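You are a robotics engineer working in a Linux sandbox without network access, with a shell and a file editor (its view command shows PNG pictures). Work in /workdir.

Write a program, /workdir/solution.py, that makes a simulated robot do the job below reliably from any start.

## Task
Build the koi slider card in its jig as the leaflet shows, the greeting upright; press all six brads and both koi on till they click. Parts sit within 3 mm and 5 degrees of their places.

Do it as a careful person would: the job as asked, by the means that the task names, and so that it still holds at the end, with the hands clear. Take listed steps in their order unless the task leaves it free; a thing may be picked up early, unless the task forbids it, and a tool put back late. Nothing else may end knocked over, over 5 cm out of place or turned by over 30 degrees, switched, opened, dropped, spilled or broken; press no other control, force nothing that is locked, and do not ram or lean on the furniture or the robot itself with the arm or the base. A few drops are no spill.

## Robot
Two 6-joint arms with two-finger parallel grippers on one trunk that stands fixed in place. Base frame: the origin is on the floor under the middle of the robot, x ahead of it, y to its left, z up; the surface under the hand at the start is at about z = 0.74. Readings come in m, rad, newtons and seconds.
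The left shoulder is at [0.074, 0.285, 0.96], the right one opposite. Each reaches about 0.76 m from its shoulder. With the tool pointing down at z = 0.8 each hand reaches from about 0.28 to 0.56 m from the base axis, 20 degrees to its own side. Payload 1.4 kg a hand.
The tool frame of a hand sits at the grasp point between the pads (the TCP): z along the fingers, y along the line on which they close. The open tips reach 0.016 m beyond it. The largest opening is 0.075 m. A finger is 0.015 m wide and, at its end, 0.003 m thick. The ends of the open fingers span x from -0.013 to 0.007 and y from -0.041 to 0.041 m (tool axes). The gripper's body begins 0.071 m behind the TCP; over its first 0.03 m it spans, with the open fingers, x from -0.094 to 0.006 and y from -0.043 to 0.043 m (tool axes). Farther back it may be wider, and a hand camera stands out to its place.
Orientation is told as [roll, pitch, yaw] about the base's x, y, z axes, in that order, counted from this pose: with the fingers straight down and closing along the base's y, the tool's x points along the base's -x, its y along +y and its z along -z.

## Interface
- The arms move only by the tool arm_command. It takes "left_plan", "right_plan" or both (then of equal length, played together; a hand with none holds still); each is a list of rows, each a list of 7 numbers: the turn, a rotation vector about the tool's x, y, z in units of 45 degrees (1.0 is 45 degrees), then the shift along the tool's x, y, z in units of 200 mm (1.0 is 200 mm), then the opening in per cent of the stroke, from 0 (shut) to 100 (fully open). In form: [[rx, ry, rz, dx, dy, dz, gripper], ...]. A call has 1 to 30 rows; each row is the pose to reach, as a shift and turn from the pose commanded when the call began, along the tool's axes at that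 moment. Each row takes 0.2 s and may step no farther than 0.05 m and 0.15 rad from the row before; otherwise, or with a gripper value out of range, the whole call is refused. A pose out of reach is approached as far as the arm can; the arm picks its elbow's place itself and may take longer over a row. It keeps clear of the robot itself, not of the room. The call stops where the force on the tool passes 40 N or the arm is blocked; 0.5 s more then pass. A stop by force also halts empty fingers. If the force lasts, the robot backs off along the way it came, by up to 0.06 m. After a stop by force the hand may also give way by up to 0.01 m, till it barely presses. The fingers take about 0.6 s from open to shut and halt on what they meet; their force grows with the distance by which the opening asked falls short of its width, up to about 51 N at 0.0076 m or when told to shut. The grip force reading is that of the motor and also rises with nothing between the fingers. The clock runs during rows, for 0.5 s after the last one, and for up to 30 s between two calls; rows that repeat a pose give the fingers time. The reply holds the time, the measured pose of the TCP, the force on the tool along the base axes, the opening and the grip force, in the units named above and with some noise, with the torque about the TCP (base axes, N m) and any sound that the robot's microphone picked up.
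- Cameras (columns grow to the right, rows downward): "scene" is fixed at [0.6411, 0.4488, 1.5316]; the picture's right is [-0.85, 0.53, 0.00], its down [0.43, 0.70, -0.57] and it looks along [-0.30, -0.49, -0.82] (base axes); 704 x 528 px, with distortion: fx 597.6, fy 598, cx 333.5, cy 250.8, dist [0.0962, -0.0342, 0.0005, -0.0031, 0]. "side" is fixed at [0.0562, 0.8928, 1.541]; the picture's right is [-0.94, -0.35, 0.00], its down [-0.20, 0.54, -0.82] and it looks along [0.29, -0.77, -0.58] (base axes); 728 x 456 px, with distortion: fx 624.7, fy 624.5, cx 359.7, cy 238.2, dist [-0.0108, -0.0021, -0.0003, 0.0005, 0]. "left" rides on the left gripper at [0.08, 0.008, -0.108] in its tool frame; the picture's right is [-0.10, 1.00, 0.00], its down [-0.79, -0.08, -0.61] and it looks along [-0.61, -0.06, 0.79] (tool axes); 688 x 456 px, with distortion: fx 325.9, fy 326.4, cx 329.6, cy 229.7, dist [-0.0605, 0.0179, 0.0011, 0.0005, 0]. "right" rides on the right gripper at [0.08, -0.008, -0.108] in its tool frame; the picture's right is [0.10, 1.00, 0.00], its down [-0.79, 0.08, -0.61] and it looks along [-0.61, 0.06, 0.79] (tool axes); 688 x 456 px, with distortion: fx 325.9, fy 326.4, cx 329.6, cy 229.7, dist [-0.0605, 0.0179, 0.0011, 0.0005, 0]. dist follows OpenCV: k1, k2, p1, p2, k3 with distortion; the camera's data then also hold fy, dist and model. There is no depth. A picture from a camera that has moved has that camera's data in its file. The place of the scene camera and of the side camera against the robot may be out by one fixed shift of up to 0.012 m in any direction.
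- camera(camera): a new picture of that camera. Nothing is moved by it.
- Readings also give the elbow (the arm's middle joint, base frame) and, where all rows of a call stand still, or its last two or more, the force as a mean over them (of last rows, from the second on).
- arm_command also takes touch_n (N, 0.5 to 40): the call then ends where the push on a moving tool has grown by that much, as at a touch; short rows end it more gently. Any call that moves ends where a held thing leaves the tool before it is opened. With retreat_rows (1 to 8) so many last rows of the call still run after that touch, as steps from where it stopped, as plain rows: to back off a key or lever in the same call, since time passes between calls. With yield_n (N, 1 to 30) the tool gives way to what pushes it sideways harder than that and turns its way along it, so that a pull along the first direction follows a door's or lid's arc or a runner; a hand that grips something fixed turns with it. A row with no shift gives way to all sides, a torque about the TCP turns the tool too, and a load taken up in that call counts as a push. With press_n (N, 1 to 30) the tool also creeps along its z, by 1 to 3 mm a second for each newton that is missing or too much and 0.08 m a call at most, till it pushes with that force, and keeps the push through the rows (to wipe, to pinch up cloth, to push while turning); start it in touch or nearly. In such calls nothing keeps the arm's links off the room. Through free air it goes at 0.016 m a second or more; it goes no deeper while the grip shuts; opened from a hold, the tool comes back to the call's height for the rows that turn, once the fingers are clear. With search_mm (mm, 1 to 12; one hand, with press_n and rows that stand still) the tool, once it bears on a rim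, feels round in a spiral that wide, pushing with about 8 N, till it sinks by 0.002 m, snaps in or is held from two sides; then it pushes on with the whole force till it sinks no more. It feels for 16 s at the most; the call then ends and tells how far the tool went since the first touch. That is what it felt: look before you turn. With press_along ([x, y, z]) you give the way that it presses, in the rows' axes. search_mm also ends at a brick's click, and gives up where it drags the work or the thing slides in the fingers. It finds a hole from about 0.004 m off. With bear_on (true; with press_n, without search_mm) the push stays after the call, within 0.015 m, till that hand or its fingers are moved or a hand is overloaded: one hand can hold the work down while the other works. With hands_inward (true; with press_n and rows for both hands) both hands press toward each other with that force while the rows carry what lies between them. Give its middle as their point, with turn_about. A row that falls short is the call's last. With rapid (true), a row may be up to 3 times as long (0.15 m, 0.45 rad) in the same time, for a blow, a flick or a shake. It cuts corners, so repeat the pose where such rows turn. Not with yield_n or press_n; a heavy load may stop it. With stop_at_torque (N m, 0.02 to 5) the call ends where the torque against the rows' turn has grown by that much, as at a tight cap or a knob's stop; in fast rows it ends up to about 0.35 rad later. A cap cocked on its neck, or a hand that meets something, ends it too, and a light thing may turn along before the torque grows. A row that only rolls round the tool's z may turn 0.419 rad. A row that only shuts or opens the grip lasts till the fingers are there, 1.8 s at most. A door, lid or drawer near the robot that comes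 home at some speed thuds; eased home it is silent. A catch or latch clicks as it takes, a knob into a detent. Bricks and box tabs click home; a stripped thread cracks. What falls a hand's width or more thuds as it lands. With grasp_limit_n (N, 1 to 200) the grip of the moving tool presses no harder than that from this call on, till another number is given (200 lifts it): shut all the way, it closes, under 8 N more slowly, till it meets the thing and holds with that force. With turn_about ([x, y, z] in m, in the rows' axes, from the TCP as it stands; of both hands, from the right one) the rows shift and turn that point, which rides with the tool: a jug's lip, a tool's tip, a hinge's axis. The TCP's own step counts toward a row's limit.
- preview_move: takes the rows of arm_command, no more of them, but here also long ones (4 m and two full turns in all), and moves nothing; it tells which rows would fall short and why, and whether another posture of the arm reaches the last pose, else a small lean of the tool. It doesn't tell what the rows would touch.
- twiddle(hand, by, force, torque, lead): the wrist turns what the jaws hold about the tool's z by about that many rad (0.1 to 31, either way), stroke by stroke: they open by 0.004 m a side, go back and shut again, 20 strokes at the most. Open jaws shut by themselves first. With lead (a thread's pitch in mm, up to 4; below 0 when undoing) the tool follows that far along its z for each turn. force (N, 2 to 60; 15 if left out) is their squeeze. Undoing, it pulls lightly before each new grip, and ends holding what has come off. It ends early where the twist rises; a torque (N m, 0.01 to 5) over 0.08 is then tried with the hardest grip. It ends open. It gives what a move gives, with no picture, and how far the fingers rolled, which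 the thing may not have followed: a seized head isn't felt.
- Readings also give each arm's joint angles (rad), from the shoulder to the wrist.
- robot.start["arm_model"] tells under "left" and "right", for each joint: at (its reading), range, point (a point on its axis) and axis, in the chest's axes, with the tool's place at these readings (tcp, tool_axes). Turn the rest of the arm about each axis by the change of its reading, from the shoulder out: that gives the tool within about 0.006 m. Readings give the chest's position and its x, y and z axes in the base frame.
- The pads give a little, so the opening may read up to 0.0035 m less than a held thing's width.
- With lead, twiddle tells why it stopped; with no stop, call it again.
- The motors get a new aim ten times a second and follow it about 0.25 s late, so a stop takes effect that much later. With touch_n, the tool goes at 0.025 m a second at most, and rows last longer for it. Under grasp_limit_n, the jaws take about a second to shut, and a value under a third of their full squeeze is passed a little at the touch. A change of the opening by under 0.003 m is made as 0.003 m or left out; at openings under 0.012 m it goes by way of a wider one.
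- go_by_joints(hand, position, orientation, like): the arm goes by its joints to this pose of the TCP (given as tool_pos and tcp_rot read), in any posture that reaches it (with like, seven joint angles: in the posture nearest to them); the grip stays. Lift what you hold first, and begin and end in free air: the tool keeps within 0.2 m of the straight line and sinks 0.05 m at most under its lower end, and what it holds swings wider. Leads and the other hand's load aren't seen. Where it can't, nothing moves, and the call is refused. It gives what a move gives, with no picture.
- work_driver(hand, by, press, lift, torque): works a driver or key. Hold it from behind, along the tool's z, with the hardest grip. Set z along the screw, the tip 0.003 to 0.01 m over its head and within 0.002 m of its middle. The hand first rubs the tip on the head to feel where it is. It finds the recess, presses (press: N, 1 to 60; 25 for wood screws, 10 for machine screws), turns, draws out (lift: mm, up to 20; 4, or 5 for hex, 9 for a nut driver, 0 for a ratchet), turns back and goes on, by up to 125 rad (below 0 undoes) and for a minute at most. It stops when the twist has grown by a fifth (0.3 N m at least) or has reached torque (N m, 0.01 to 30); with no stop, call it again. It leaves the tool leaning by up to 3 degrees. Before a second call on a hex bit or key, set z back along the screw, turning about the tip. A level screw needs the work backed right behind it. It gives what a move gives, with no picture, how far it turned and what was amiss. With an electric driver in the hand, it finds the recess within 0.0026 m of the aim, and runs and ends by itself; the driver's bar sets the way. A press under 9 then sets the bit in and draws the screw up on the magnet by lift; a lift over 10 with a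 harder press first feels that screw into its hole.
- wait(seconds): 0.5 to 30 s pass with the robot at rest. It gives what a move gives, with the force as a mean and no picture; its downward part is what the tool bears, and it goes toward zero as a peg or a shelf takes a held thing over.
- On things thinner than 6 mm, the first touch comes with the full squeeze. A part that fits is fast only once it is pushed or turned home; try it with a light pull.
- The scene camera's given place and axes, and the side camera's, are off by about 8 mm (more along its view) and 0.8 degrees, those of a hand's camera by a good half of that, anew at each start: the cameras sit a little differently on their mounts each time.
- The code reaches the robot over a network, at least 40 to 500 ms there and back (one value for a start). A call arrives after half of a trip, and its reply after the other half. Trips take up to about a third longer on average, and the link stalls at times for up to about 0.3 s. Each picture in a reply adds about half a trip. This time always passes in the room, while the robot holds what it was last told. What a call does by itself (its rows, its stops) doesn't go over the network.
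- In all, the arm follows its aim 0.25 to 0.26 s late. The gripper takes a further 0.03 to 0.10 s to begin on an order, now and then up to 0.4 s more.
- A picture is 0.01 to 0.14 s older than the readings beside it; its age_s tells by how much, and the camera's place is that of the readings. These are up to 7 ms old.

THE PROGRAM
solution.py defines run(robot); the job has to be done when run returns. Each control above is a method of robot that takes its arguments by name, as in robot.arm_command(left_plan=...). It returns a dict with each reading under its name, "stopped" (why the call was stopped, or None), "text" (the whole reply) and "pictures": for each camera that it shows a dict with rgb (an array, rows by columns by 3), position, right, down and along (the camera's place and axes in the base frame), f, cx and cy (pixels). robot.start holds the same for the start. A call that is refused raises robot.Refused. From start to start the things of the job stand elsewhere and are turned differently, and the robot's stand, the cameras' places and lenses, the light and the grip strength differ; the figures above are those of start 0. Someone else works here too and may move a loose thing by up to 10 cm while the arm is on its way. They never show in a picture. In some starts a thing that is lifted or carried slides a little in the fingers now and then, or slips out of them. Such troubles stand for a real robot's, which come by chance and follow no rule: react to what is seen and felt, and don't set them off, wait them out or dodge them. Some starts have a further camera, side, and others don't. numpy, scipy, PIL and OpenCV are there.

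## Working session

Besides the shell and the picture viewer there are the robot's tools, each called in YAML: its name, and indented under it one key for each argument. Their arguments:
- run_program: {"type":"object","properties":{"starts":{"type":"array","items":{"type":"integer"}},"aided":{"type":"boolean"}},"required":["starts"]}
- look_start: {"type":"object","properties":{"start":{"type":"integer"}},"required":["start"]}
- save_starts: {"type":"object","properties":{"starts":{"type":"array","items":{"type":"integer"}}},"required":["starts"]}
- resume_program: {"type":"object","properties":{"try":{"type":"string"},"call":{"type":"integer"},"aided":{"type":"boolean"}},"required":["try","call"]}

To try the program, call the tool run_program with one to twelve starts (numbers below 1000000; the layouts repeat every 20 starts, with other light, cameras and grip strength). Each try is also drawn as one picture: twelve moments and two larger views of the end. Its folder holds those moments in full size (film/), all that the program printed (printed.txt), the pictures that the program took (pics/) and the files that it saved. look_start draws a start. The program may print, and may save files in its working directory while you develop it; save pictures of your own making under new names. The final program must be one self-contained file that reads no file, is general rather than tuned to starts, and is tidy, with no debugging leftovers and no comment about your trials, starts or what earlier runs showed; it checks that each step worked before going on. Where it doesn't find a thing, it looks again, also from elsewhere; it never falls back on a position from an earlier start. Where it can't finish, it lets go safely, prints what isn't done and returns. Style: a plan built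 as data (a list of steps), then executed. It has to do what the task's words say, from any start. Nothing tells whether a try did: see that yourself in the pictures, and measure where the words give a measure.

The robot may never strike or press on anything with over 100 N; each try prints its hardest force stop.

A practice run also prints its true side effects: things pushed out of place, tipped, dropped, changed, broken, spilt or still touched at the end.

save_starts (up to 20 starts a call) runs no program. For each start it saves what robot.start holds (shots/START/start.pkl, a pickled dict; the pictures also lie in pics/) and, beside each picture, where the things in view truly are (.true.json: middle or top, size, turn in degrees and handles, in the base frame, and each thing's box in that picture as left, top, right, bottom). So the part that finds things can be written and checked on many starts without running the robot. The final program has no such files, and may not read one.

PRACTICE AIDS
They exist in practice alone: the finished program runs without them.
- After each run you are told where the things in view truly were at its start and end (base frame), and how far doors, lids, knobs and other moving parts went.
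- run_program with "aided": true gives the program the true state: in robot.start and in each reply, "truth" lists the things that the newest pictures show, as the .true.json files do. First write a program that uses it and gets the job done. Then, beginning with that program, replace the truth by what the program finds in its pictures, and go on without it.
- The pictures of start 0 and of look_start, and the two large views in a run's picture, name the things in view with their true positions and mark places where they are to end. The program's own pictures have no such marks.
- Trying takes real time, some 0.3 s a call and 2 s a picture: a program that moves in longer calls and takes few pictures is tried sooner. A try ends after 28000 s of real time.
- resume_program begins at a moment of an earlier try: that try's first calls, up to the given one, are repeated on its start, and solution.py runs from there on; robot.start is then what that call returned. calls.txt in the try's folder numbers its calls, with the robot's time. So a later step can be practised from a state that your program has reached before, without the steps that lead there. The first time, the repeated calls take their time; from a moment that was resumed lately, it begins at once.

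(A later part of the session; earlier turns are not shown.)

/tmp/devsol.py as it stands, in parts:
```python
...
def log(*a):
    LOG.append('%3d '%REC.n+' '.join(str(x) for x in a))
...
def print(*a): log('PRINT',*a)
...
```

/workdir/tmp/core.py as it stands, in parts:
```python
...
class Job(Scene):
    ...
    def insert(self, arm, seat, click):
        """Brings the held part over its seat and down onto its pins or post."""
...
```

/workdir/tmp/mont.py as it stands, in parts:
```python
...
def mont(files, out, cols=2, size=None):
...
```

run_program:
  starts: [303,304,305,306,307,308,309,310,311,312,313,314]

```text
start 303: the program ran to its end; ended at 2346 s after 1109 calls; force stops 0; side effects: none; picture: runs/054_start303/film.png
truly, at the start (base frame, m): black spacer strip middle [0.659, -0.3, 0.761], turned -90.0 degrees; black spacer strip middle [0.611, -0.3, 0.761], turned -90.0 degrees; black spacer strip middle [0.563, -0.3, 0.761], turned -90.0 degrees; mint green inked band middle [0.572, 0.19, 0.76], turned -90.0 degrees; teal inked band middle [0.497, 0.19, 0.76], turned -90.0 degrees; blue inked band middle [0.647, 0.19, 0.76], turned -90.0 degrees; greeting banner middle [0.427, 0.19, 0.76], turned -90.0 degrees; lily pad middle [0.427, -0.245, 0.76], turned -90.0 degrees; white slider middle [0.47, -0.015, 0.755], turned -90.0 degrees; lily pad middle [0.427, -0.345, 0.76], turned -90.0 degrees; white slider middle [0.47, -0.095, 0.755], turned -90.0 degrees; orange koi middle [0.497, -0.242, 0.761], turned -90.0 degrees; orange koi middle [0.497, -0.342, 0.761], turned -90.0 degrees; gold brad middle [0.366, -0.16, 0.745], turned 24.0 degrees; gold brad middle [0.685, 0.055, 0.754], turned 8.0 degrees; gold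 brad middle [0.379, -0.012, 0.754], turned -100.0 degrees
truly, at the end (base frame, m): black spacer strip middle [0.544, -0.056, 0.754], turned -90.0 degrees; black spacer strip middle [0.588, -0.055, 0.754], turned -90.0 degrees; black spacer strip middle [0.632, -0.056, 0.754], turned -90.0 degrees; mint green inked band middle [0.632, -0.055, 0.757], turned -90.0 degrees; teal inked band middle [0.588, -0.056, 0.757], turned -90.0 degrees; blue inked band middle [0.544, -0.056, 0.757], turned -90.0 degrees; greeting banner middle [0.543, -0.056, 0.76], turned -90.0 degrees; lily pad middle [0.632, 0.018, 0.76], turned -89.0 degrees; white slider middle [0.567, -0.055, 0.758], turned 46.0 degrees; lily pad middle [0.632, -0.129, 0.76], turned -94.0 degrees; white slider middle [0.609, -0.055, 0.758], turned -89.0 degrees; orange koi middle [0.567, -0.053, 0.764], turned -91.0 degrees; orange koi middle [0.609, -0.053, 0.764], turned -88.0 degrees; gold brad middle [0.588, -0.13, 0.765], turned 38.0 degrees; gold brad middle [0.544, 0.018, 0.768], turned 68.0 degrees; gold brad middle [0.632, 0.018, 0.768], turned -85.0 degrees

start 304: the program ran to its end; ended at 1407 s after 911 calls; force stops 0; side effects: none; picture: runs/054_start304/film.png
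truly, at the start (base frame, m): black spacer strip middle [0.609, -0.25, 0.761], turned -90.0 degrees; black spacer strip middle [0.561, -0.25, 0.761], turned -90.0 degrees; black spacer strip middle [0.513, -0.25, 0.761], turned -90.0 degrees; mint green inked band middle [0.522, 0.24, 0.76], turned -90.0 degrees; teal inked band middle [0.447, 0.24, 0.76], turned -90.0 degrees; blue inked band middle [0.597, 0.24, 0.76], turned -90.0 degrees; greeting banner middle [0.377, 0.24, 0.76], turned -90.0 degrees; lily pad middle [0.377, -0.195, 0.76], turned -90.0 degrees; white slider middle [0.417, 0.092, 0.755], turned -78.0 degrees; lily pad middle [0.377, -0.295, 0.76], turned -90.0 degrees; white slider middle [0.42, -0.045, 0.755], turned -90.0 degrees; orange koi middle [0.447, -0.192, 0.761], turned -90.0 degrees; orange koi middle [0.447, -0.292, 0.761], turned -90.0 degrees; gold brad middle [0.341, 0.33, 0.754], turned -94.0 degrees; gold brad middle [0.475, -0.141, 0.754], turned -89.0 degrees; gold brad middle [0.61, 0.124, 0.754], turned 113.0 degrees
truly, at the end (base frame, m): black spacer strip middle [0.493, -0.005, 0.754], turned -90.0 degrees; black spacer strip middle [0.582, -0.005, 0.754], turned -90.0 degrees; black spacer strip middle [0.538, -0.006, 0.754], turned -90.0 degrees; mint green inked band middle [0.582, -0.006, 0.757], turned -90.0 degrees; teal inked band middle [0.538, -0.005, 0.757], turned -90.0 degrees; blue inked band middle [0.493, -0.005, 0.757], turned -90.0 degrees; greeting banner middle [0.493, -0.005, 0.76], turned -90.0 degrees; lily pad middle [0.582, 0.068, 0.76], turned -90.0 degrees; white slider middle [0.515, -0.004, 0.758], turned -92.0 degrees; lily pad middle [0.582, -0.08, 0.76], turned -91.0 degrees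; white slider middle [0.559, -0.004, 0.758], turned -75.0 degrees; orange koi middle [0.515, -0.002, 0.764], turned -90.0 degrees; orange koi middle [0.559, -0.001, 0.764], turned -89.0 degrees; gold brad middle [0.582, 0.069, 0.768], turned -78.0 degrees; gold brad middle [0.494, 0.069, 0.768], turned -29.0 degrees; gold brad middle [0.538, 0.069, 0.765], turned 97.0 degrees
lay slider in the far lane: the slider does not sit right

start 305: the program ran to its end; ended at 1661 s after 954 calls; force stops 0; side effects: none; picture: runs/054_start305/film.png
truly, at the start (base frame, m): black spacer strip middle [0.559, -0.25, 0.761], turned -90.0 degrees; black spacer strip middle [0.511, -0.25, 0.761], turned -90.0 degrees; black spacer strip middle [0.463, -0.25, 0.761], turned -90.0 degrees; mint green inked band middle [0.472, 0.24, 0.76], turned -90.0 degrees; teal inked band middle [0.397, 0.24, 0.76], turned -90.0 degrees; blue inked band middle [0.547, 0.24, 0.76], turned -90.0 degrees; greeting banner middle [0.327, 0.24, 0.76], turned -90.0 degrees; lily pad middle [0.327, -0.195, 0.76], turned -90.0 degrees; white slider middle [0.434, 0.119, 0.755], turned 15.0 degrees; lily pad middle [0.327, -0.295, 0.76], turned -90.0 degrees; white slider middle [0.387, -0.009, 0.755], turned 152.0 degrees; orange koi middle [0.397, -0.192, 0.761], turned -90.0 degrees; orange koi middle [0.397, -0.292, 0.761], turned -90.0 degrees; gold brad middle [0.351, 0.081, 0.754], turned 116.0 degrees; gold brad middle [0.521, 0.12, 0.754], turned 100.0 degrees; gold brad middle [0.386, -0.107, 0.754], turned 65.0 degrees
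truly, at the end (base frame, m): black spacer strip middle [0.443, -0.005, 0.754], turned -90.0 degrees; black spacer strip middle [0.532, -0.005, 0.754], turned -90.0 degrees; black spacer strip middle [0.488, -0.005, 0.754], turned -90.0 degrees; mint green inked band middle [0.532, -0.006, 0.757], turned -90.0 degrees; teal inked band middle [0.488, -0.006, 0.757], turned -90.0 degrees; blue inked band middle [0.443, -0.006, 0.757], turned -90.0 degrees; greeting banner middle [0.443, -0.006, 0.76], turned -90.0 degrees; lily pad middle [0.532, 0.068, 0.76], turned -90.0 degrees; white slider middle [0.464, -0.005, 0.758], turned 121.0 degrees; lily pad middle [0.531, -0.079, 0.76], turned -108.0 degrees; white slider middle [0.509, -0.006, 0.758], turned -174.0 degrees; orange koi middle [0.464, -0.002, 0.764], turned -90.0 degrees; orange koi middle [0.509, -0.003, 0.764], turned -89.0 degrees; gold brad middle [0.531, 0.069, 0.768], turned -33.0 degrees; gold brad middle [0.487, 0.069, 0.765], turned -80.0 degrees; gold brad middle [0.487, -0.079, 0.765], turned 140.0 degrees

start 306: the program ran to its end; ended at 1888 s after 1117 calls; force stops 0; side effects: none; picture: runs/054_start306/film.png
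truly, at the start (base frame, m): black spacer strip middle [0.659, -0.15, 0.761], turned -90.0 degrees; black spacer strip middle [0.611, -0.15, 0.761], turned -90.0 degrees; black spacer strip middle [0.563, -0.15, 0.761], turned -90.0 degrees; mint green inked band middle [0.572, 0.34, 0.76], turned -90.0 degrees; teal inked band middle [0.497, 0.34, 0.76], turned -90.0 degrees; blue inked band middle [0.647, 0.34, 0.76], turned -90.0 degrees; greeting banner middle [0.427, 0.34, 0.76], turned -90.0 degrees; lily pad middle [0.427, -0.095, 0.76], turned -90.0 degrees; white slider middle [0.474, 0.218, 0.755], turned 61.0 degrees; lily pad middle [0.427, -0.195, 0.76], turned -90.0 degrees; white slider middle [0.47, 0.055, 0.755], turned -90.0 degrees; orange koi middle [0.497, -0.092, 0.761], turned -90.0 degrees; orange koi middle [0.497, -0.192, 0.761], turned -90.0 degrees; gold brad middle [0.659, 0.217, 0.754], turned -29.0 degrees; gold brad middle [0.365, 0.376, 0.745], turned 147.0 degrees; gold brad middle [0.36, -0.004, 0.745], turned 1.0 degrees
truly, at the end (base frame, m): black spacer strip middle [0.543, 0.095, 0.754], turned -90.0 degrees; black spacer strip middle [0.588, 0.095, 0.754], turned -90.0 degrees; black spacer strip middle [0.632, 0.095, 0.754], turned -90.0 degrees; mint green inked band middle [0.632, 0.095, 0.757], turned -90.0 degrees; teal inked band middle [0.588, 0.094, 0.757], turned -90.0 degrees; blue inked band middle [0.543, 0.095, 0.757], turned -90.0 degrees; greeting banner middle [0.543, 0.094, 0.76], turned -90.0 degrees; lily pad middle [0.632, 0.169, 0.76], turned -89.0 degrees; white slider middle [0.565, 0.093, 0.758], turned 76.0 degrees; lily pad middle [0.631, 0.021, 0.76], turned -100.0 degrees; white slider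 middle [0.609, 0.095, 0.758], turned -76.0 degrees; orange koi middle [0.609, 0.098, 0.764], turned -88.0 degrees; orange koi middle [0.565, 0.096, 0.764], turned -89.0 degrees; gold brad middle [0.632, 0.021, 0.768], turned -59.0 degrees; gold brad middle [0.588, 0.021, 0.765], turned 117.0 degrees; gold brad middle [0.543, 0.169, 0.768], turned 74.0 degrees

start 307: the program ran to its end; ended at 1908 s after 1052 calls; force stops 0; side effects: none; picture: runs/054_start307/film.png
truly, at the start (base frame, m): black spacer strip middle [0.559, -0.25, 0.761], turned -90.0 degrees; black spacer strip middle [0.511, -0.25, 0.761], turned -90.0 degrees; black spacer strip middle [0.463, -0.25, 0.761], turned -90.0 degrees; mint green inked band middle [0.472, 0.24, 0.76], turned -90.0 degrees; teal inked band middle [0.397, 0.24, 0.76], turned -90.0 degrees; blue inked band middle [0.547, 0.24, 0.76], turned -90.0 degrees; greeting banner middle [0.327, 0.24, 0.76], turned -90.0 degrees; lily pad middle [0.327, -0.195, 0.76], turned -90.0 degrees; white slider middle [0.376, -0.004, 0.755], turned -80.0 degrees; lily pad middle [0.327, -0.295, 0.76], turned -90.0 degrees; white slider middle [0.371, 0.116, 0.755], turned 54.0 degrees; orange koi middle [0.397, -0.192, 0.761], turned -90.0 degrees; orange koi middle [0.397, -0.292, 0.761], turned -90.0 degrees; gold brad middle [0.26, 0.156, 0.745], turned 17.0 degrees; gold brad middle [0.265, -0.024, 0.745], turned 124.0 degrees; gold brad middle [0.268, 0.365, 0.745], turned 74.0 degrees
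truly, at the end (base frame, m): black spacer strip middle [0.444, -0.005, 0.754], turned -90.0 degrees; black spacer strip middle [0.488, -0.005, 0.754], turned -90.0 degrees; black spacer strip middle [0.532, -0.005, 0.754], turned -90.0 degrees; mint green inked band middle [0.532, -0.006, 0.757], turned -90.0 degrees; teal inked band middle [0.488, -0.006, 0.757], turned -90.0 degrees; blue inked band middle [0.443, -0.005, 0.757], turned -90.0 degrees; greeting banner middle [0.443, -0.006, 0.76], turned -90.0 degrees; lily pad middle [0.532, 0.069, 0.76], turned -100.0 degrees; white slider middle [0.509, -0.007, 0.758], turned -48.0 degrees; lily pad middle [0.532, -0.079, 0.76], turned -90.0 degrees; white slider middle [0.467, -0.004, 0.758], turned 144.0 degrees; orange koi middle [0.466, -0.002, 0.764], turned -89.0 degrees; orange koi middle [0.509, -0.004, 0.764], turned -89.0 degrees; gold brad middle [0.488, 0.069, 0.765], turned -165.0 degrees; gold brad middle [0.488, -0.079, 0.765], turned 154.0 degrees; gold brad middle [0.532, 0.069, 0.768], turned -17.0 degrees
lay strip on the middle pins: the strip is not where it was

start 308: the program ran to its end; ended at 1574 s after 965 calls; force stops 0; side effects: none; picture: runs/054_start308/film.png
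truly, at the start (base frame, m): black spacer strip middle [0.609, -0.25, 0.761], turned -90.0 degrees; black spacer strip middle [0.561, -0.25, 0.761], turned -90.0 degrees; black spacer strip middle [0.513, -0.25, 0.761], turned -90.0 degrees; mint green inked band middle [0.522, 0.24, 0.76], turned -90.0 degrees; teal inked band middle [0.447, 0.24, 0.76], turned -90.0 degrees; blue inked band middle [0.597, 0.24, 0.76], turned -90.0 degrees; greeting banner middle [0.377, 0.24, 0.76], turned -90.0 degrees; lily pad middle [0.377, -0.195, 0.76], turned -90.0 degrees; white slider middle [0.42, 0.035, 0.755], turned -90.0 degrees; lily pad middle [0.377, -0.295, 0.76], turned -90.0 degrees; white slider middle [0.435, 0.082, 0.755], turned 39.0 degrees; orange koi middle [0.447, -0.192, 0.761], turned -90.0 degrees; orange koi middle [0.447, -0.292, 0.761], turned -90.0 degrees; gold brad middle [0.372, 0.009, 0.754], turned 165.0 degrees; gold brad middle [0.34, 0.217, 0.754], turned -29.0 degrees; gold brad middle [0.331, -0.104, 0.754], turned 149.0 degrees
truly, at the end (base frame, m): black spacer strip middle [0.492, -0.005, 0.754], turned -90.0 degrees; black spacer strip middle [0.537, -0.005, 0.754], turned -90.0 degrees; black spacer strip middle [0.581, -0.004, 0.754], turned -90.0 degrees; mint green inked band middle [0.581, -0.004, 0.757], turned -90.0 degrees; teal inked band middle [0.537, -0.005, 0.757], turned -90.0 degrees; blue inked band middle [0.492, -0.005, 0.757], turned -90.0 degrees; greeting banner middle [0.492, -0.005, 0.76], turned -90.0 degrees; lily pad middle [0.581, 0.07, 0.76], turned -89.0 degrees; white slider middle [0.558, -0.003, 0.758], turned -121.0 degrees; lily pad middle [0.581, -0.079, 0.76], turned -89.0 degrees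; white slider middle [0.513, -0.004, 0.758], turned 22.0 degrees; orange koi middle [0.558, -0.001, 0.764], turned -91.0 degrees; orange koi middle [0.513, -0.001, 0.764], turned -91.0 degrees; gold brad middle [0.581, 0.069, 0.768], turned 180.0 degrees; gold brad middle [0.537, 0.069, 0.765], turned -89.0 degrees; gold brad middle [0.58, -0.079, 0.768], turned -62.0 degrees
lay teal band on the middle strip: the left arm was stopped (stopped in row 5 (left hand): the held thing left the tool; the commanded pose is now the measured one)
press brad on the near right pin: the brad does not click
press koi on the far slider: the koi is not where it was

start 309: the program ran to its end; ended at 1976 s after 1026 calls; force stops 0; side effects: none; picture: runs/054_start309/film.png
truly, at the start (base frame, m): black spacer strip middle [0.609, -0.1, 0.761], turned -90.0 degrees; black spacer strip middle [0.561, -0.1, 0.761], turned -90.0 degrees; black spacer strip middle [0.513, -0.1, 0.761], turned -90.0 degrees; mint green inked band middle [0.522, 0.39, 0.76], turned -90.0 degrees; teal inked band middle [0.447, 0.39, 0.76], turned -90.0 degrees; blue inked band middle [0.597, 0.39, 0.76], turned -90.0 degrees; greeting banner middle [0.377, 0.39, 0.76], turned -90.0 degrees; lily pad middle [0.377, -0.045, 0.76], turned -90.0 degrees; white slider middle [0.437, 0.223, 0.755], turned 17.0 degrees; lily pad middle [0.377, -0.145, 0.76], turned -90.0 degrees; white slider middle [0.42, 0.105, 0.755], turned -90.0 degrees; orange koi middle [0.447, -0.042, 0.761], turned -90.0 degrees; orange koi middle [0.447, -0.142, 0.761], turned -90.0 degrees; gold brad middle [0.318, 0.266, 0.749], turned 120.0 degrees; gold brad middle [0.379, 0.175, 0.754],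 turned 165.0 degrees; gold brad middle [0.33, -0.071, 0.754], turned -134.0 degrees
truly, at the end (base frame, m): black spacer strip middle [0.492, 0.145, 0.754], turned -90.0 degrees; black spacer strip middle [0.537, 0.145, 0.754], turned -90.0 degrees; black spacer strip middle [0.581, 0.145, 0.754], turned -90.0 degrees; mint green inked band middle [0.581, 0.145, 0.757], turned -90.0 degrees; teal inked band middle [0.537, 0.145, 0.757], turned -90.0 degrees; blue inked band middle [0.492, 0.145, 0.757], turned -90.0 degrees; greeting banner middle [0.493, 0.146, 0.76], turned -90.0 degrees; lily pad middle [0.581, 0.22, 0.76], turned -90.0 degrees; white slider middle [0.513, 0.146, 0.758], turned 63.0 degrees; lily pad middle [0.58, 0.071, 0.76], turned -90.0 degrees; white slider middle [0.558, 0.147, 0.758], turned 51.0 degrees; orange koi middle [0.558, 0.15, 0.764], turned -89.0 degrees; orange koi middle [0.513, 0.148, 0.764], turned -91.0 degrees; gold brad middle [0.492, 0.071, 0.768], turned -180.0 degrees; gold brad middle [0.581, 0.219, 0.768], turned -75.0 degrees; gold brad middle [0.537, 0.219, 0.765], turned -29.0 degrees
lay slider in the far lane: the slider is not where it was
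press brad on the near left pin: the brad is not where it was
press brad on the near left pin: the left arm was stopped (stopped in row 1 (left hand): the held thing left the tool; the commanded pose is now the measured one)

start 310: the program ran to its end; ended at 1535 s after 904 calls; force stops 0; side effects: none; picture: runs/054_start310/film.png
truly, at the start (base frame, m): black spacer strip middle [0.609, -0.15, 0.761], turned -90.0 degrees; black spacer strip middle [0.561, -0.15, 0.761], turned -90.0 degrees; black spacer strip middle [0.513, -0.15, 0.761], turned -90.0 degrees; mint green inked band middle [0.522, 0.34, 0.76], turned -90.0 degrees; teal inked band middle [0.447, 0.34, 0.76], turned -90.0 degrees; blue inked band middle [0.597, 0.34, 0.76], turned -90.0 degrees; greeting banner middle [0.377, 0.34, 0.76], turned -90.0 degrees; lily pad middle [0.377, -0.095, 0.76], turned -90.0 degrees; white slider middle [0.471, 0.217, 0.755], turned 87.0 degrees; lily pad middle [0.377, -0.195, 0.76], turned -90.0 degrees; white slider middle [0.424, 0.2, 0.755], turned 141.0 degrees; orange koi middle [0.447, -0.092, 0.761], turned -90.0 degrees; orange koi middle [0.447, -0.192, 0.761], turned -90.0 degrees; gold brad middle [0.312, 0.013, 0.745], turned 26.0 degrees; gold brad middle [0.441, 0.015, 0.754], turned 126.0 degrees; gold brad middle [0.328, 0.3, 0.754], turned 139.0 degrees
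truly, at the end (base frame, m): black spacer strip middle [0.538, 0.094, 0.754], turned -90.0 degrees; black spacer strip middle [0.582, 0.094, 0.754], turned -90.0 degrees; mint green inked band middle [0.582, 0.094, 0.757], turned -90.0 degrees; teal inked band middle [0.537, 0.094, 0.757], turned -90.0 degrees; blue inked band middle [0.493, 0.094, 0.757], turned -90.0 degrees; greeting banner middle [0.493, 0.094, 0.76], turned -90.0 degrees; lily pad middle [0.582, 0.168, 0.76], turned -89.0 degrees; white slider middle [0.514, 0.095, 0.758], turned -19.0 degrees; lily pad middle [0.582, 0.02, 0.76], turned -90.0 degrees; white slider middle [0.559, 0.094, 0.758], turned -174.0 degrees; orange koi middle [0.559, 0.097, 0.764], turned -92.0 degrees; orange koi middle [0.514, 0.098, 0.764], turned -89.0 degrees; gold brad middle [0.537, 0.02, 0.765], turned 116.0 degrees; gold brad middle [0.493, 0.168, 0.768], turned 131.0 degrees; gold brad middle [0.537, 0.168, 0.765], turned -130.0 degrees; gold brad middle [0.581, 0.02, 0.768], turned 157.0 degrees
lay strip on the middle pins: the strip is not where it was

start 311: the program ran to its end; ended at 1392 s after 861 calls; force stops 0; side effects: none; picture: runs/054_start311/film.png
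truly, at the start (base frame, m): black spacer strip middle [0.609, -0.3, 0.761], turned -90.0 degrees; black spacer strip middle [0.561, -0.3, 0.761], turned -90.0 degrees; black spacer strip middle [0.513, -0.3, 0.761], turned -90.0 degrees; mint green inked band middle [0.522, 0.19, 0.76], turned -90.0 degrees; teal inked band middle [0.447, 0.19, 0.76], turned -90.0 degrees; blue inked band middle [0.597, 0.19, 0.76], turned -90.0 degrees; greeting banner middle [0.377, 0.19, 0.76], turned -90.0 degrees; lily pad middle [0.377, -0.245, 0.76], turned -90.0 degrees; white slider middle [0.42, -0.015, 0.755], turned -90.0 degrees; lily pad middle [0.377, -0.345, 0.76], turned -90.0 degrees; white slider middle [0.423, -0.125, 0.755], turned 96.0 degrees; orange koi middle [0.447, -0.242, 0.761], turned -90.0 degrees; orange koi middle [0.447, -0.342, 0.761], turned -90.0 degrees; gold brad middle [0.364, 0.031, 0.754], turned 139.0 degrees; gold brad middle [0.369, -0.198, 0.754], turned 54.0 degrees; gold brad middle [0.329, 0.06, 0.754], turned 67.0 degrees
truly, at the end (base frame, m): black spacer strip middle [0.494, -0.054, 0.754], turned -90.0 degrees; black spacer strip middle [0.538, -0.054, 0.754], turned -90.0 degrees; black spacer strip middle [0.582, -0.054, 0.754], turned -90.0 degrees; mint green inked band middle [0.582, -0.054, 0.757], turned -90.0 degrees; teal inked band middle [0.538, -0.054, 0.757], turned -90.0 degrees; blue inked band middle [0.493, -0.055, 0.757], turned -90.0 degrees; greeting banner middle [0.493, -0.055, 0.76], turned -90.0 degrees; lily pad middle [0.582, 0.02, 0.76], turned -98.0 degrees; white slider middle [0.516, -0.054, 0.758], turned -135.0 degrees; lily pad middle [0.582, -0.128, 0.76], turned -93.0 degrees; white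 slider middle [0.559, -0.055, 0.758], turned 49.0 degrees; orange koi middle [0.559, -0.053, 0.764], turned -90.0 degrees; orange koi middle [0.516, -0.051, 0.764], turned -91.0 degrees; gold brad middle [0.582, 0.02, 0.768], turned 125.0 degrees; gold brad middle [0.582, -0.128, 0.768], turned 54.0 degrees; gold brad middle [0.538, -0.128, 0.765], turned -68.0 degrees
lay blue band on the near strip: the left arm was stopped (stopped in row 3 (left hand): the held thing left the tool; the commanded pose is now the measured one)

start 312: the program ran to its end; ended at 1437 s after 912 calls; force stops 0; side effects: none; picture: runs/054_start312/film.png
truly, at the start (base frame, m): black spacer strip middle [0.559, -0.2, 0.761], turned -90.0 degrees; black spacer strip middle [0.511, -0.2, 0.761], turned -90.0 degrees; black spacer strip middle [0.463, -0.2, 0.761], turned -90.0 degrees; mint green inked band middle [0.472, 0.29, 0.76], turned -90.0 degrees; teal inked band middle [0.397, 0.29, 0.76], turned -90.0 degrees; blue inked band middle [0.547, 0.29, 0.76], turned -90.0 degrees; greeting banner middle [0.327, 0.29, 0.76], turned -90.0 degrees; lily pad middle [0.327, -0.145, 0.76], turned -90.0 degrees; white slider middle [0.391, 0.158, 0.755], turned 1.0 degrees; lily pad middle [0.327, -0.245, 0.76], turned -90.0 degrees; white slider middle [0.371, 0.117, 0.755], turned 75.0 degrees; orange koi middle [0.397, -0.142, 0.761], turned -90.0 degrees; orange koi middle [0.397, -0.242, 0.761], turned -90.0 degrees; gold brad middle [0.295, -0.015, 0.754], turned -146.0 degrees; gold brad middle [0.266, -0.169, 0.745], turned 38.0 degrees; gold brad middle [0.282, -0.063, 0.754], turned 31.0 degrees
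truly, at the end (base frame, m): black spacer strip middle [0.443, 0.044, 0.754], turned -90.0 degrees; black spacer strip middle [0.532, 0.045, 0.754], turned -90.0 degrees; black spacer strip middle [0.488, 0.045, 0.754], turned -90.0 degrees; mint green inked band middle [0.532, 0.045, 0.757], turned -90.0 degrees; teal inked band middle [0.488, 0.045, 0.757], turned -90.0 degrees; blue inked band middle [0.444, 0.044, 0.757], turned -90.0 degrees; greeting banner middle [0.444, 0.044, 0.76], turned -90.0 degrees; lily pad middle [0.532, 0.118, 0.76], turned -89.0 degrees; white slider middle [0.509, 0.045, 0.758], turned -102.0 degrees; lily pad middle [0.532, -0.029, 0.76], turned -90.0 degrees; white slider middle [0.465, 0.044, 0.758], turned 15.0 degrees; orange koi middle [0.466, 0.047, 0.764], turned -91.0 degrees; orange koi middle [0.509, 0.048, 0.764], turned -90.0 degrees; gold brad middle [0.532, 0.119, 0.768], turned 154.0 degrees; gold brad middle [0.488, -0.029, 0.765], turned 173.0 degrees; gold brad middle [0.488, 0.119, 0.765], turned 46.0 degrees

start 313: the program ran to its end; ended at 1308 s after 877 calls; force stops 0; side effects: none; picture: runs/054_start313/film.png
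truly, at the start (base frame, m): black spacer strip middle [0.559, -0.1, 0.761], turned -90.0 degrees; black spacer strip middle [0.511, -0.1, 0.761], turned -90.0 degrees; black spacer strip middle [0.463, -0.1, 0.761], turned -90.0 degrees; mint green inked band middle [0.472, 0.39, 0.76], turned -90.0 degrees; teal inked band middle [0.397, 0.39, 0.76], turned -90.0 degrees; blue inked band middle [0.547, 0.39, 0.76], turned -90.0 degrees; greeting banner middle [0.327, 0.39, 0.76], turned -90.0 degrees; lily pad middle [0.327, -0.045, 0.76], turned -90.0 degrees; white slider middle [0.37, 0.185, 0.755], turned -90.0 degrees; lily pad middle [0.327, -0.145, 0.76], turned -90.0 degrees; white slider middle [0.375, 0.236, 0.755], turned 152.0 degrees; orange koi middle [0.397, -0.042, 0.761], turned -90.0 degrees; orange koi middle [0.397, -0.142, 0.761], turned -90.0 degrees; gold brad middle [0.6, 0.329, 0.745], turned 76.0 degrees; gold brad middle [0.311, 0.035, 0.754], turned -46.0 degrees; gold brad middle [0.358, -0.085, 0.754], turned 173.0 degrees
truly, at the end (base frame, m): black spacer strip middle [0.443, 0.146, 0.754], turned -90.0 degrees; mint green inked band middle [0.532, 0.145, 0.757], turned -90.0 degrees; teal inked band middle [0.488, 0.146, 0.757], turned -90.0 degrees; blue inked band middle [0.444, 0.144, 0.757], turned -90.0 degrees; greeting banner middle [0.443, 0.144, 0.76], turned -90.0 degrees; lily pad middle [0.531, 0.219, 0.76], turned -90.0 degrees; white slider middle [0.51, 0.145, 0.758], turned -30.0 degrees; lily pad middle [0.532, 0.071, 0.76], turned -90.0 degrees; white slider middle [0.467, 0.145, 0.758], turned 151.0 degrees; orange koi middle [0.51, 0.148, 0.764], turned -92.0 degrees; orange koi middle [0.467, 0.148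, 0.764], turned -91.0 degrees; gold brad middle [0.444, 0.219, 0.768], turned 60.0 degrees; gold brad middle [0.532, 0.219, 0.768], turned 59.0 degrees; gold brad middle [0.488, 0.219, 0.765], turned 128.0 degrees; gold brad middle [0.532, 0.071, 0.768], turned -138.0 degrees; gold brad middle [0.444, 0.071, 0.768], turned 164.0 degrees

start 314: the program ran to its end; ended at 1423 s after 877 calls; force stops 0; side effects: none; picture: runs/054_start314/film.png
truly, at the start (base frame, m): black spacer strip middle [0.509, -0.3, 0.761], turned -90.0 degrees; black spacer strip middle [0.461, -0.3, 0.761], turned -90.0 degrees; black spacer strip middle [0.413, -0.3, 0.761], turned -90.0 degrees; mint green inked band middle [0.422, 0.19, 0.76], turned -90.0 degrees; teal inked band middle [0.347, 0.19, 0.76], turned -90.0 degrees; blue inked band middle [0.497, 0.19, 0.76], turned -90.0 degrees; greeting banner middle [0.277, 0.19, 0.76], turned -90.0 degrees; lily pad middle [0.277, -0.245, 0.76], turned -90.0 degrees; white slider middle [0.336, 0.022, 0.755], turned -60.0 degrees; lily pad middle [0.277, -0.345, 0.76], turned -90.0 degrees; white slider middle [0.32, -0.095, 0.755], turned -90.0 degrees; orange koi middle [0.347, -0.242, 0.761], turned -90.0 degrees; orange koi middle [0.347, -0.342, 0.761], turned -90.0 degrees; gold brad middle [0.205, 0.003, 0.745], turned 17.0 degrees; gold brad middle [0.229, -0.061, 0.754], turned -74.0 degrees; gold brad middle [0.33, -0.179, 0.754], turned 6.0 degrees
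truly, at the end (base frame, m): black spacer strip middle [0.392, -0.054, 0.754], turned -90.0 degrees; black spacer strip middle [0.436, -0.055, 0.754], turned -90.0 degrees; black spacer strip middle [0.481, -0.054, 0.754], turned -90.0 degrees; mint green inked band middle [0.481, -0.055, 0.757], turned -90.0 degrees; teal inked band middle [0.437, -0.054, 0.757], turned -90.0 degrees; blue inked band middle [0.392, -0.054, 0.757], turned -90.0 degrees; greeting banner middle [0.393, -0.054, 0.76], turned -90.0 degrees; lily pad middle [0.481, 0.02, 0.76], turned -90.0 degrees; white slider middle [0.46, -0.053, 0.758], turned -13.0 degrees; lily pad middle [0.48, -0.128, 0.76], turned -91.0 degrees; white slider middle [0.414, -0.054, 0.758], turned -105.0 degrees; orange koi middle [0.414, -0.052, 0.764], turned -90.0 degrees; orange koi middle [0.46, -0.051, 0.764], turned -90.0 degrees; gold brad middle [0.393, -0.128, 0.768], turned 118.0 degrees; gold brad middle [0.393, 0.02, 0.768], turned -164.0 degrees; gold brad middle [0.481, -0.128, 0.768], turned 7.0 degrees
```

View /workdir/runs/054_start308/film.png

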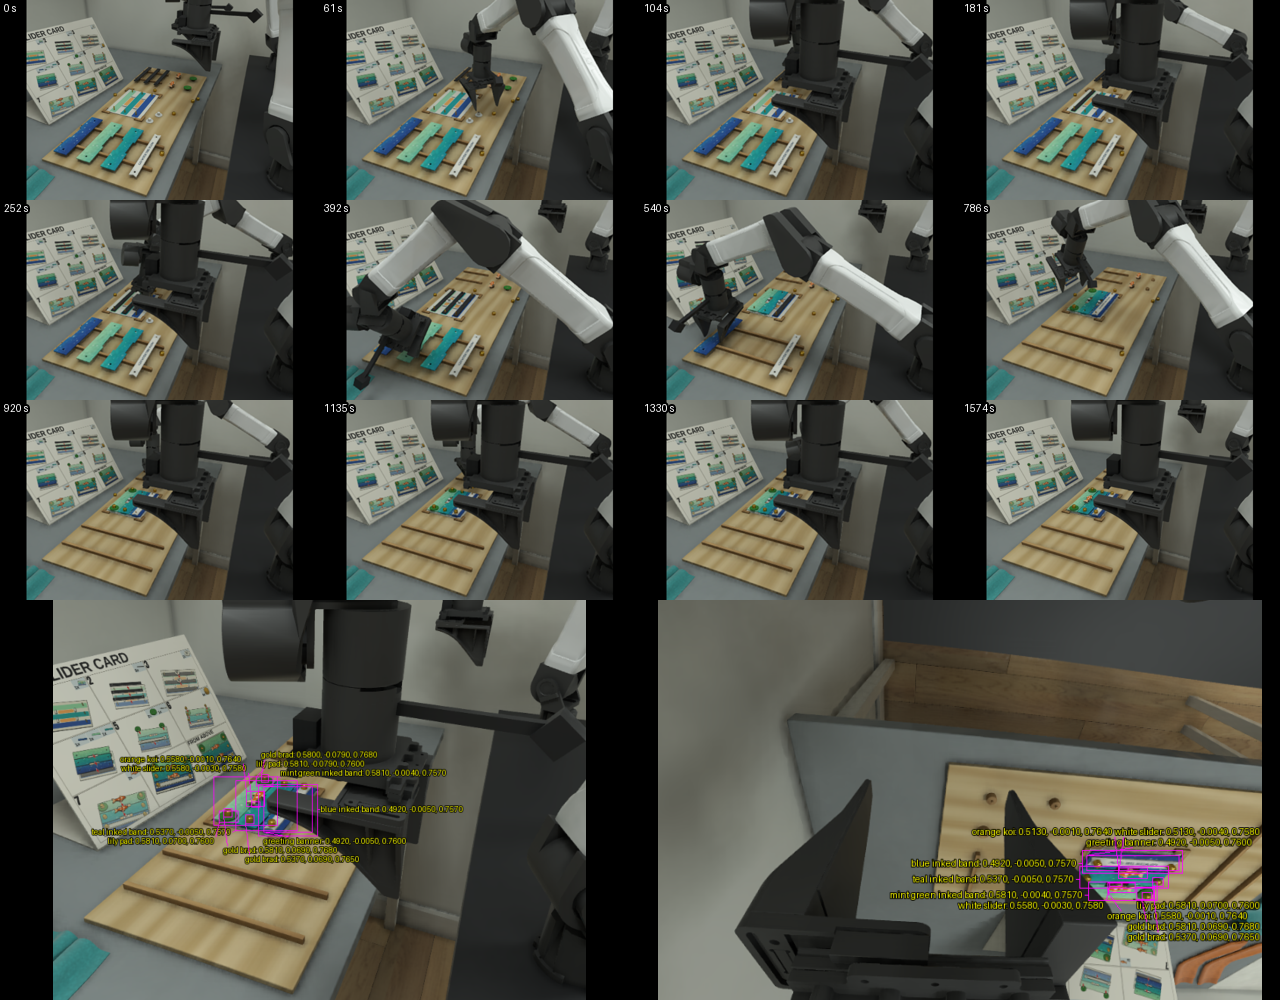

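```bash
cd /workdir; ls runs/054_start304/pics | head -130 | tr '\n' ' '; ls runs/054_start304/film; cat tmp/mont.py
```

```text
000_left.json 000_left.png 000_right.json 000_right.png 000_scene.json 000_scene.png 000_side.json 000_side.png 006_left.json 006_left.png 008_left.json 008_left.png 011_left.json 011_left.png 014_left.json 014_left.png 016_left.json 016_left.png 019_left.json 019_left.png 022_left.json 022_left.png 025_left.json 025_left.png 028_left.json 028_left.png 031_left.json 031_left.png 036_right.json 036_right.png 039_right.json 039_right.png 042_right.json 042_right.png 045_right.json 045_right.png 047_right.json 047_right.png 050_right.json 050_right.png 053_right.json 053_right.png 055_right.json 055_right.png 058_right.json 058_right.png 060_right.json 060_right.png 063_right.json 063_right.png 068_right.json 068_right.png 076_right.json 076_right.png 081_right.json 081_right.png 088_right.json 088_right.png 102_right.json 102_right.png 106_right.json 106_right.png 110_right.json 110_right.png 117_right.json 117_right.png 121_right.json 121_right.png 127_right.json 127_right.png 142_right.json 142_right.png 146_right.json 146_right.png 152_right.json 152_right.png 161_right.json 161_right.png 165_right.json 165_right.png 173_right.json 173_right.png 185_right.json 185_right.png 190_right.json 190_right.png 204_right.json 204_right.png 208_right.json 208_right.png 213_right.json 213_right.png 220_right.json 220_right.png 225_right.json 225_right.png 232_right.json 232_right.png 244_right.json 244_right.png 248_right.json 248_right.png 253_right.json 253_right.png 259_right.json 259_right.png 263_right.json 263_right.png 272_right.json 272_right.png 282_right.json 282_right.png 284_right.json 284_right.png 289_right.json 289_right.png 295_right.json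 295_right.png 299_right.json 299_right.png 307_right.json 307_right.png 319_right.json 319_right.png 324_left.json 324_left.png 329_left.json 329_left.png 335_left.json 335_left.png 00_0s.png
01_47s.png
02_98s.png
03_158s.png
04_232s.png
05_322s.png
06_493s.png
07_678s.png
08_836s.png
09_980s.png
10_1205s.png
11_1407s.png
import sys, cv2, numpy as np
def mont(files, out, cols=2, size=None):
    ims=[cv2.imread(f) if isinstance(f,str) else f for f in files]
    if size is None: size=(max(i.shape[1] for i in ims), max(i.shape[0] for i in ims))
    o=[]
    for i in ims:
        s=min(size[0]/i.shape[1], size[1]/i.shape[0])
        r=cv2.resize(i,None,fx=s,fy=s,interpolation=cv2.INTER_AREA if s<1 else cv2.INTER_CUBIC)
        c=np.zeros((size[1],size[0],3),np.uint8); c[:min(r.shape[0],size[1]),:min(r.shape[1],size[0])]=r[:size[1],:size[0]]; o.append(c)
    while len(o)%cols: o.append(np.zeros_like(o[0]))
    cv2.imwrite(out,np.vstack([np.hstack(o[k:k+cols]) for k in range(0,len(o),cols)]))
if __name__=='__main__':
    mont(sys.argv[3:],sys.argv[1],int(sys.argv[2]))
```

```bash
cd /workdir; python3 - <<'EOF'
import cv2,numpy as np,sys
sys.path.insert(0,'tmp')
from mont import mont
ims=[]
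for n in (213,220,225,232,244,248,253,259,263,272,282,284):
    im=cv2.imread(f'runs/054_start304/pics/{n}_right.png')[130:330,230:430].copy(); im=cv2.resize(im,(360,360),interpolation=cv2.INTER_CUBIC); cv2.putText(im,str(n),(5,20),0,0.7,(0,0,255),2); ims.append(im)
mont(ims,'tmp/m1.png',4)
EOF
```

```text
(no output)
```

View /workdir/tmp/m1.png

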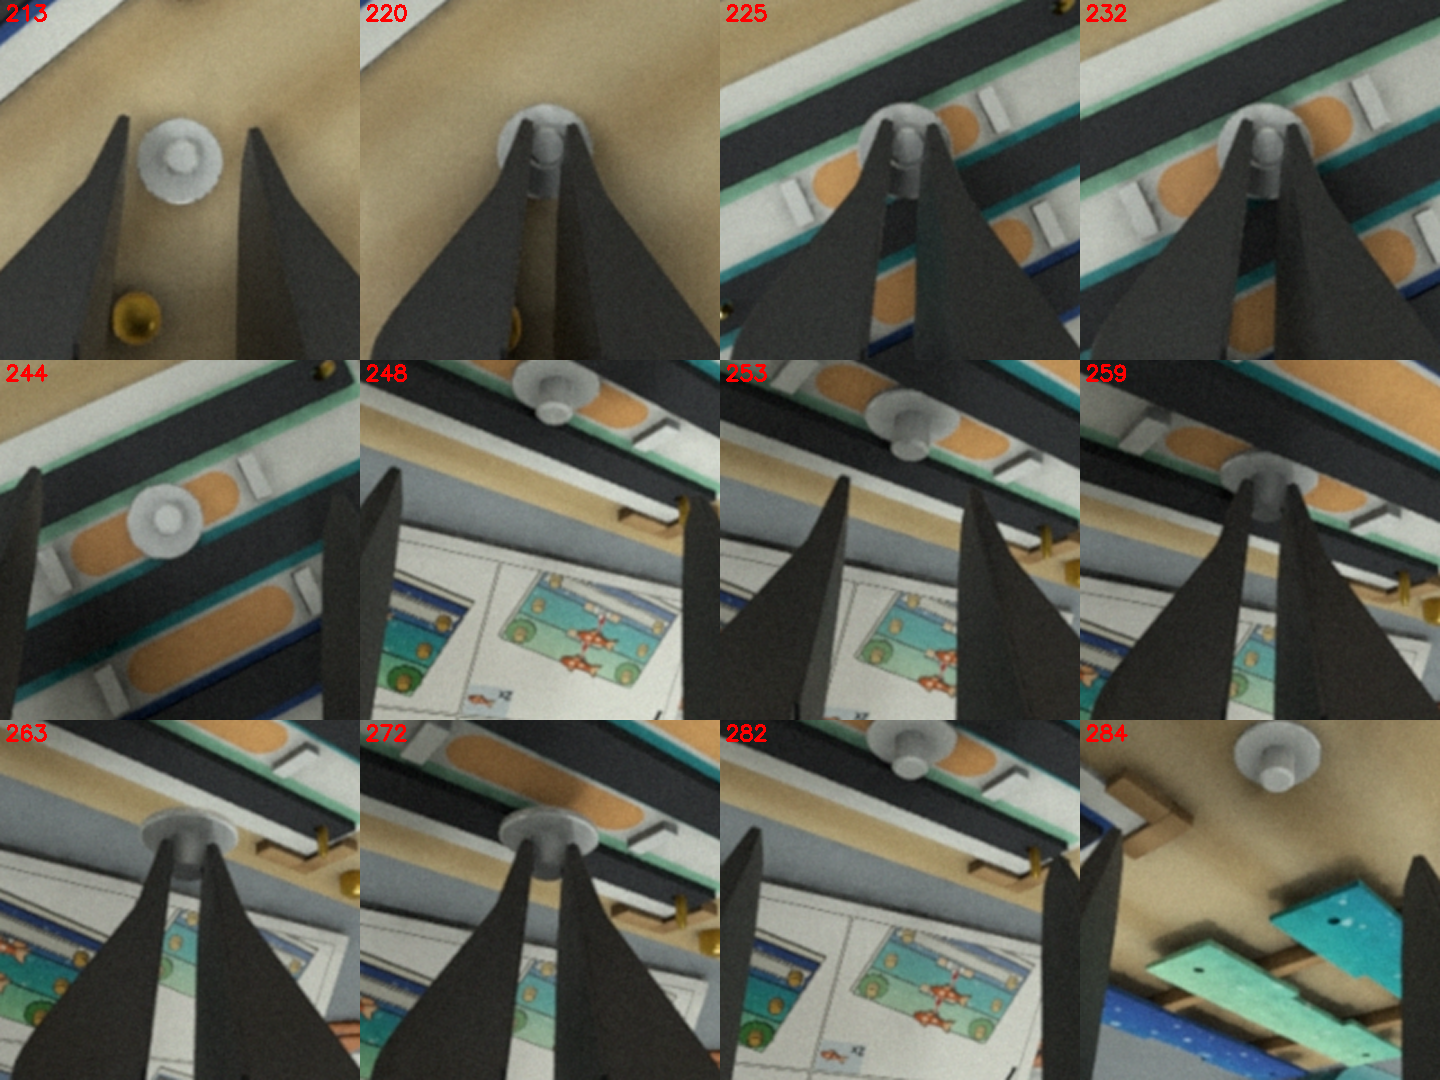

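```bash
cd /workdir; python3 - <<'EOF'
import glob,re
import numpy as np
np.set_printoptions(precision=1,suppress=True,linewidth=170)
acc=[];ret=[];hov=[]
for f in sorted(glob.glob('runs/04[4-9]*/log.txt')+glob.glob('runs/050*/log.txt')):
    L=open(f).read().split('\n'); on=False; tries=[]
    for i,l in enumerate(L):
        if '===' in l: on='slider' in l and 'SEAT' in l; tries=[]; gripped=False; head=l
        if not on: continue
        if re.search(r'grip 0 ',l): gripped=True; k=0; continue
        if gripped and 'fit slider' in l: lastfit=l
        if gripped and 'lower left' in l:
            k+=1
            if k%2==0:
                m=re.search(r'left (\S+) calls (\d+) miss \[(\S+) (\S+) .*lag (\S+) Fz (\S+)',l); e=re.search(r'TRUE-est \[(\S+) (\S+) (\S+)\] y\S+ t(\d+)',lastfit)
                rel=re.search(r'release \[(.*?)\]',head).group(1).split()
                tries.append([float(x) for x in m.groups()]+([float(x) for x in e.groups()] if e else [np.nan]*4)+[float(rel[4]),float(rel[5])])
        if gripped and re.search(r'grip 75',l) and tries:
            acc.append(tries[-1]); ret+= [(f[5:17],np.array(t)) for t in tries[:-1]]; on=False
A=np.array(acc); print(len(A),len(ret))
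print('left calls missx missy lag Fz ex ey ez tilt pitch yaw')
for p in (0,2,10,50,90,98,100): print(p,np.nanpercentile(A,p,axis=0))
print(np.nanstd(A,0))
print(A[A[:,0]>0.7])
for r in ret: print(*r)
EOF
```

```text
96 5
left calls missx missy lag Fz ex ey ez tilt pitch yaw
0 [  -0.9    4.    -1.9   -1.1   -0.6   -0.9   -1.1   -1.2   -1.3    0.   -40.  -135. ]
2 [  -0.6    4.9   -1.5   -0.6    0.2   -0.7   -1.    -1.    -0.7    0.   -31.  -135. ]
10 [ -0.5   5.   -0.9  -0.4   0.9  -0.3  -1.   -0.7  -0.6   0.    0.  -90. ]
50 [ 0.   6.  -0.1  0.   2.5  0.5 -0.4  0.1  0.   0.   0.  30. ]
90 [ 0.5  7.   0.8  0.4  3.7  1.5  0.2  0.6  0.6  1.  30.  97.5]
98 [  0.7   8.1   1.1   0.7   4.4   1.7   0.7   1.1   0.9   3.   30.  150. ]
100 [  0.7   9.    1.6   0.9   4.9   2.    1.3   1.1   1.1   3.   40.  150. ]
[ 0.4  0.9  0.6  0.3  1.1  0.6  0.5  0.5  0.5  0.7 14.5 78.5]
[]
046_start245 [  2.2  10.   -3.8  -0.5  13.7   1.7  -1.1   0.2   0.    1.   20.  150. ]
047_start254 [ 4.2  9.  -0.8 -0.6 12.2  4.9 -1.   0.1 -0.4  0.   0.  90. ]
047_start254 [ 2.6  8.  -0.6 -0.7 10.2  5.4 -0.1 -0.3  0.1  0.   0.  30. ]
048_start277 [  3.2   9.   -0.9  -0.3  13.8   4.7   0.    0.2  -0.5   0.    0.  -30. ]
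048_start278 [ 3.3  9.  -1.1 -0.3 11.9  5.  -0.4 -0.2 -0.1  1.   0.  30. ]
```

```bash
cd /workdir; cat tmp/x_job.py; sed -n 1,200p tmp/dev.py | grep -n "def \|class " ; grep -n "def tru" -A14 tmp/dev.py
```

```text
OFF=None
def tru(part):
    if not REC.truth: return ''
    global OFF
    if OFF is None:
        c=[t for t in REC.start['truth'] if 'banner' in t['name']] or None
        if c is None: return ''
        OFF=np.array(c[0]['centre'])*1000-(-160,245,11.5)
    key={'strip':'strip','mint band':'mint','teal band':'teal','blue band':'blue'}.get(part.kind,part.kind)
    c=part.corners(); loc=put(inv(part.pose),c); mid=put(part.pose,(loc.min(0)+loc.max(0))/2)
    ts=[t for t in REC.truth if key in t['name']]
    if not ts: return ''
    t=min(ts,key=lambda t:norm(np.array(t['centre'])*1000-OFF-mid)); d=np.array(t['centre'])*1000-OFF-mid
    return '' if norm(d)>30 else 'TRUE-est %s %s'%(f6(d),'y%.0f t%.0f'%(t.get('yaw',0),t.get('tilt',0)))
def wrap(cls,name,after,before=None):
    f=getattr(cls,name)
    def g(self,*a,**k):
        b=before(self,*a,**k) if before else None
        r=f(self,*a,**k); after(self,r,b,*a,**k); return r
    setattr(cls,name,g)
DEPTH=[0]
def _b(self,*a,**k): DEPTH[0]+=1
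def _a(self,r,b,view): DEPTH[0]-=1; log('  update missing',self.missing())
wrap(Scene,'update',_a,_b)
def _a(self,r,b,part,step): DEPTH[0]-=1; log('  located',r,part.kind,p6(part.pose),tru(part))
wrap(Job,'locate',_a,_b)
def _a(self,r,b,view,part,doubt,reaches):
    if not DEPTH[0]: log('  fit',part.kind,'seen',r.seen,'sup %.2f'%r.support,p6(part.pose),'moved',f6(gap(b,part.pose)),tru(part))
wrap(Scene,'fit_part',_a,lambda s,v,p,d,r:p.pose)
wrap(Arm,'lower',lambda s,r,b,g,*a,**k:log('  lower left %.1f'%r,'calls',REC.n-b,'miss',f6(gap(s.tool,g)),'lag %.1f'%gap(s.command,s.reading)[2],'Fz',s.push),lambda *a,**k:REC.n)
wrap(Arm,'press',lambda s,r,b,p,f:log('  press',f,'F',s.reply[s.side+'_force'],'tool',p6(s.tool@DOWN),'w %.1f'%s.width))
wrap(Arm,'grip',lambda s,r,b,o,**k:log('  grip',o,'width %.1f'%s.width,'force',s.reply[s.side+'_grasp_force']))
_cm=next_move
def next_move(scene,parts,seats,*a,**k):
    t=time.process_time(); m=_cm(scene,parts,seats,*a,**k)
    if m is None: log('=== no move',parts[0].kind)
    else: log('===',m.part.kind,m.arm.side,'at',p6(m.part.pose),m.action.upper(),'cost %.2f'%m.cost,'grip',p6(m.part.pose@m.hold@DOWN),'seat',p6(m.seat),'release',p6(m.seat@m.hold@DOWN),'%.1fs'%(time.process_time()-t))
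    return m
_init=Job.__init__
def _i(self,robot):
    global S
    S=self; _init(self,robot)
Job.__init__=_i
def _a(s,r,b,*a):
    for t in s.loose if not a else []: log('   known',t.kind,p6(t.pose),t.seen,tru(t))
wrap(Scene,'survey',_a)
STATES={}
class _P(pickle.Pickler):
    def persistent_id(s,o):
        if isinstance(o,Recorder): return 'robot'
        if isinstance(o,type) and o.__name__ in('Job','Arm','Thing','Move'): return o.__name__
    def reducer_override(s,o):
        if type(o).__name__ in('Job','Arm','Thing','Move'): return (copyreg._reconstructor,(type(o),object,None),o.__dict__)
        return NotImplemented
class _U(pickle.Unpickler):
    def persistent_load(s,p): return REC if p=='robot' else globals()[p]
import io,copyreg,zlib,base64
def _b(self,step):
    keep=[a.reply for a in self.arms]
    for a in self.arms: a.reply={k:v for k,v in a.reply.items() if k not in('pictures','truth')}
    b=io.BytesIO(); _P(b).dump((self,OFF)); STATES[PLAN.index(step)]=(REC.n,b.getvalue()); log('##### step',PLAN.index(step),step.kind,step.where)
    for a,r in zip(self.arms,keep): a.reply=r
    if type(REC.r).__name__!='Replay': pickle.dump(STATES,open('states.pkl','wb'))
wrap(Job,'do',lambda *a:None,_b)
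def resumed(robot):
    global S,OFF
    S,OFF=_U(io.BytesIO(zlib.decompress(base64.b64decode(BLOB)))).load()
    for t in S.things[1:]: t.solids=SHAPES[t.kind]
    pass
    for step in PLAN[FIRST:LAST]:
        if not S.do(step): print('not done',step); break
_print=print
def print(*a): log('PRINT',*a)
_run=run
def run(robot): dev(robot,resumed if 'BLOB' in globals() else _run)

wrap(Arm,'sweep',lambda s,r,b,g:log('  sweep miss',f6(gap(s.tool,g)),'F',s.reply[s.side+'_force']))
4:def log(*a):
6:class Recorder:
7:    def __init__(s,robot):
9:    def __getattr__(s,name):
10:        def f(**kw):
20:def fs(v): return '['+' '.join('%g'%(x+0) for x in np.round(v,1))+']'
21:def f6(d): return fs(np.asarray(d)*([1,1,1,1e3,1e3,1e3] if len(d)==6 else 1))
22:def p6(T): return fs(np.r_[T[:3,3],np.degrees(Rotation.from_matrix(T[:3,:3]).as_euler('xyz'))])
24:def learn(self,fit):
29:def dev(robot,body):
```

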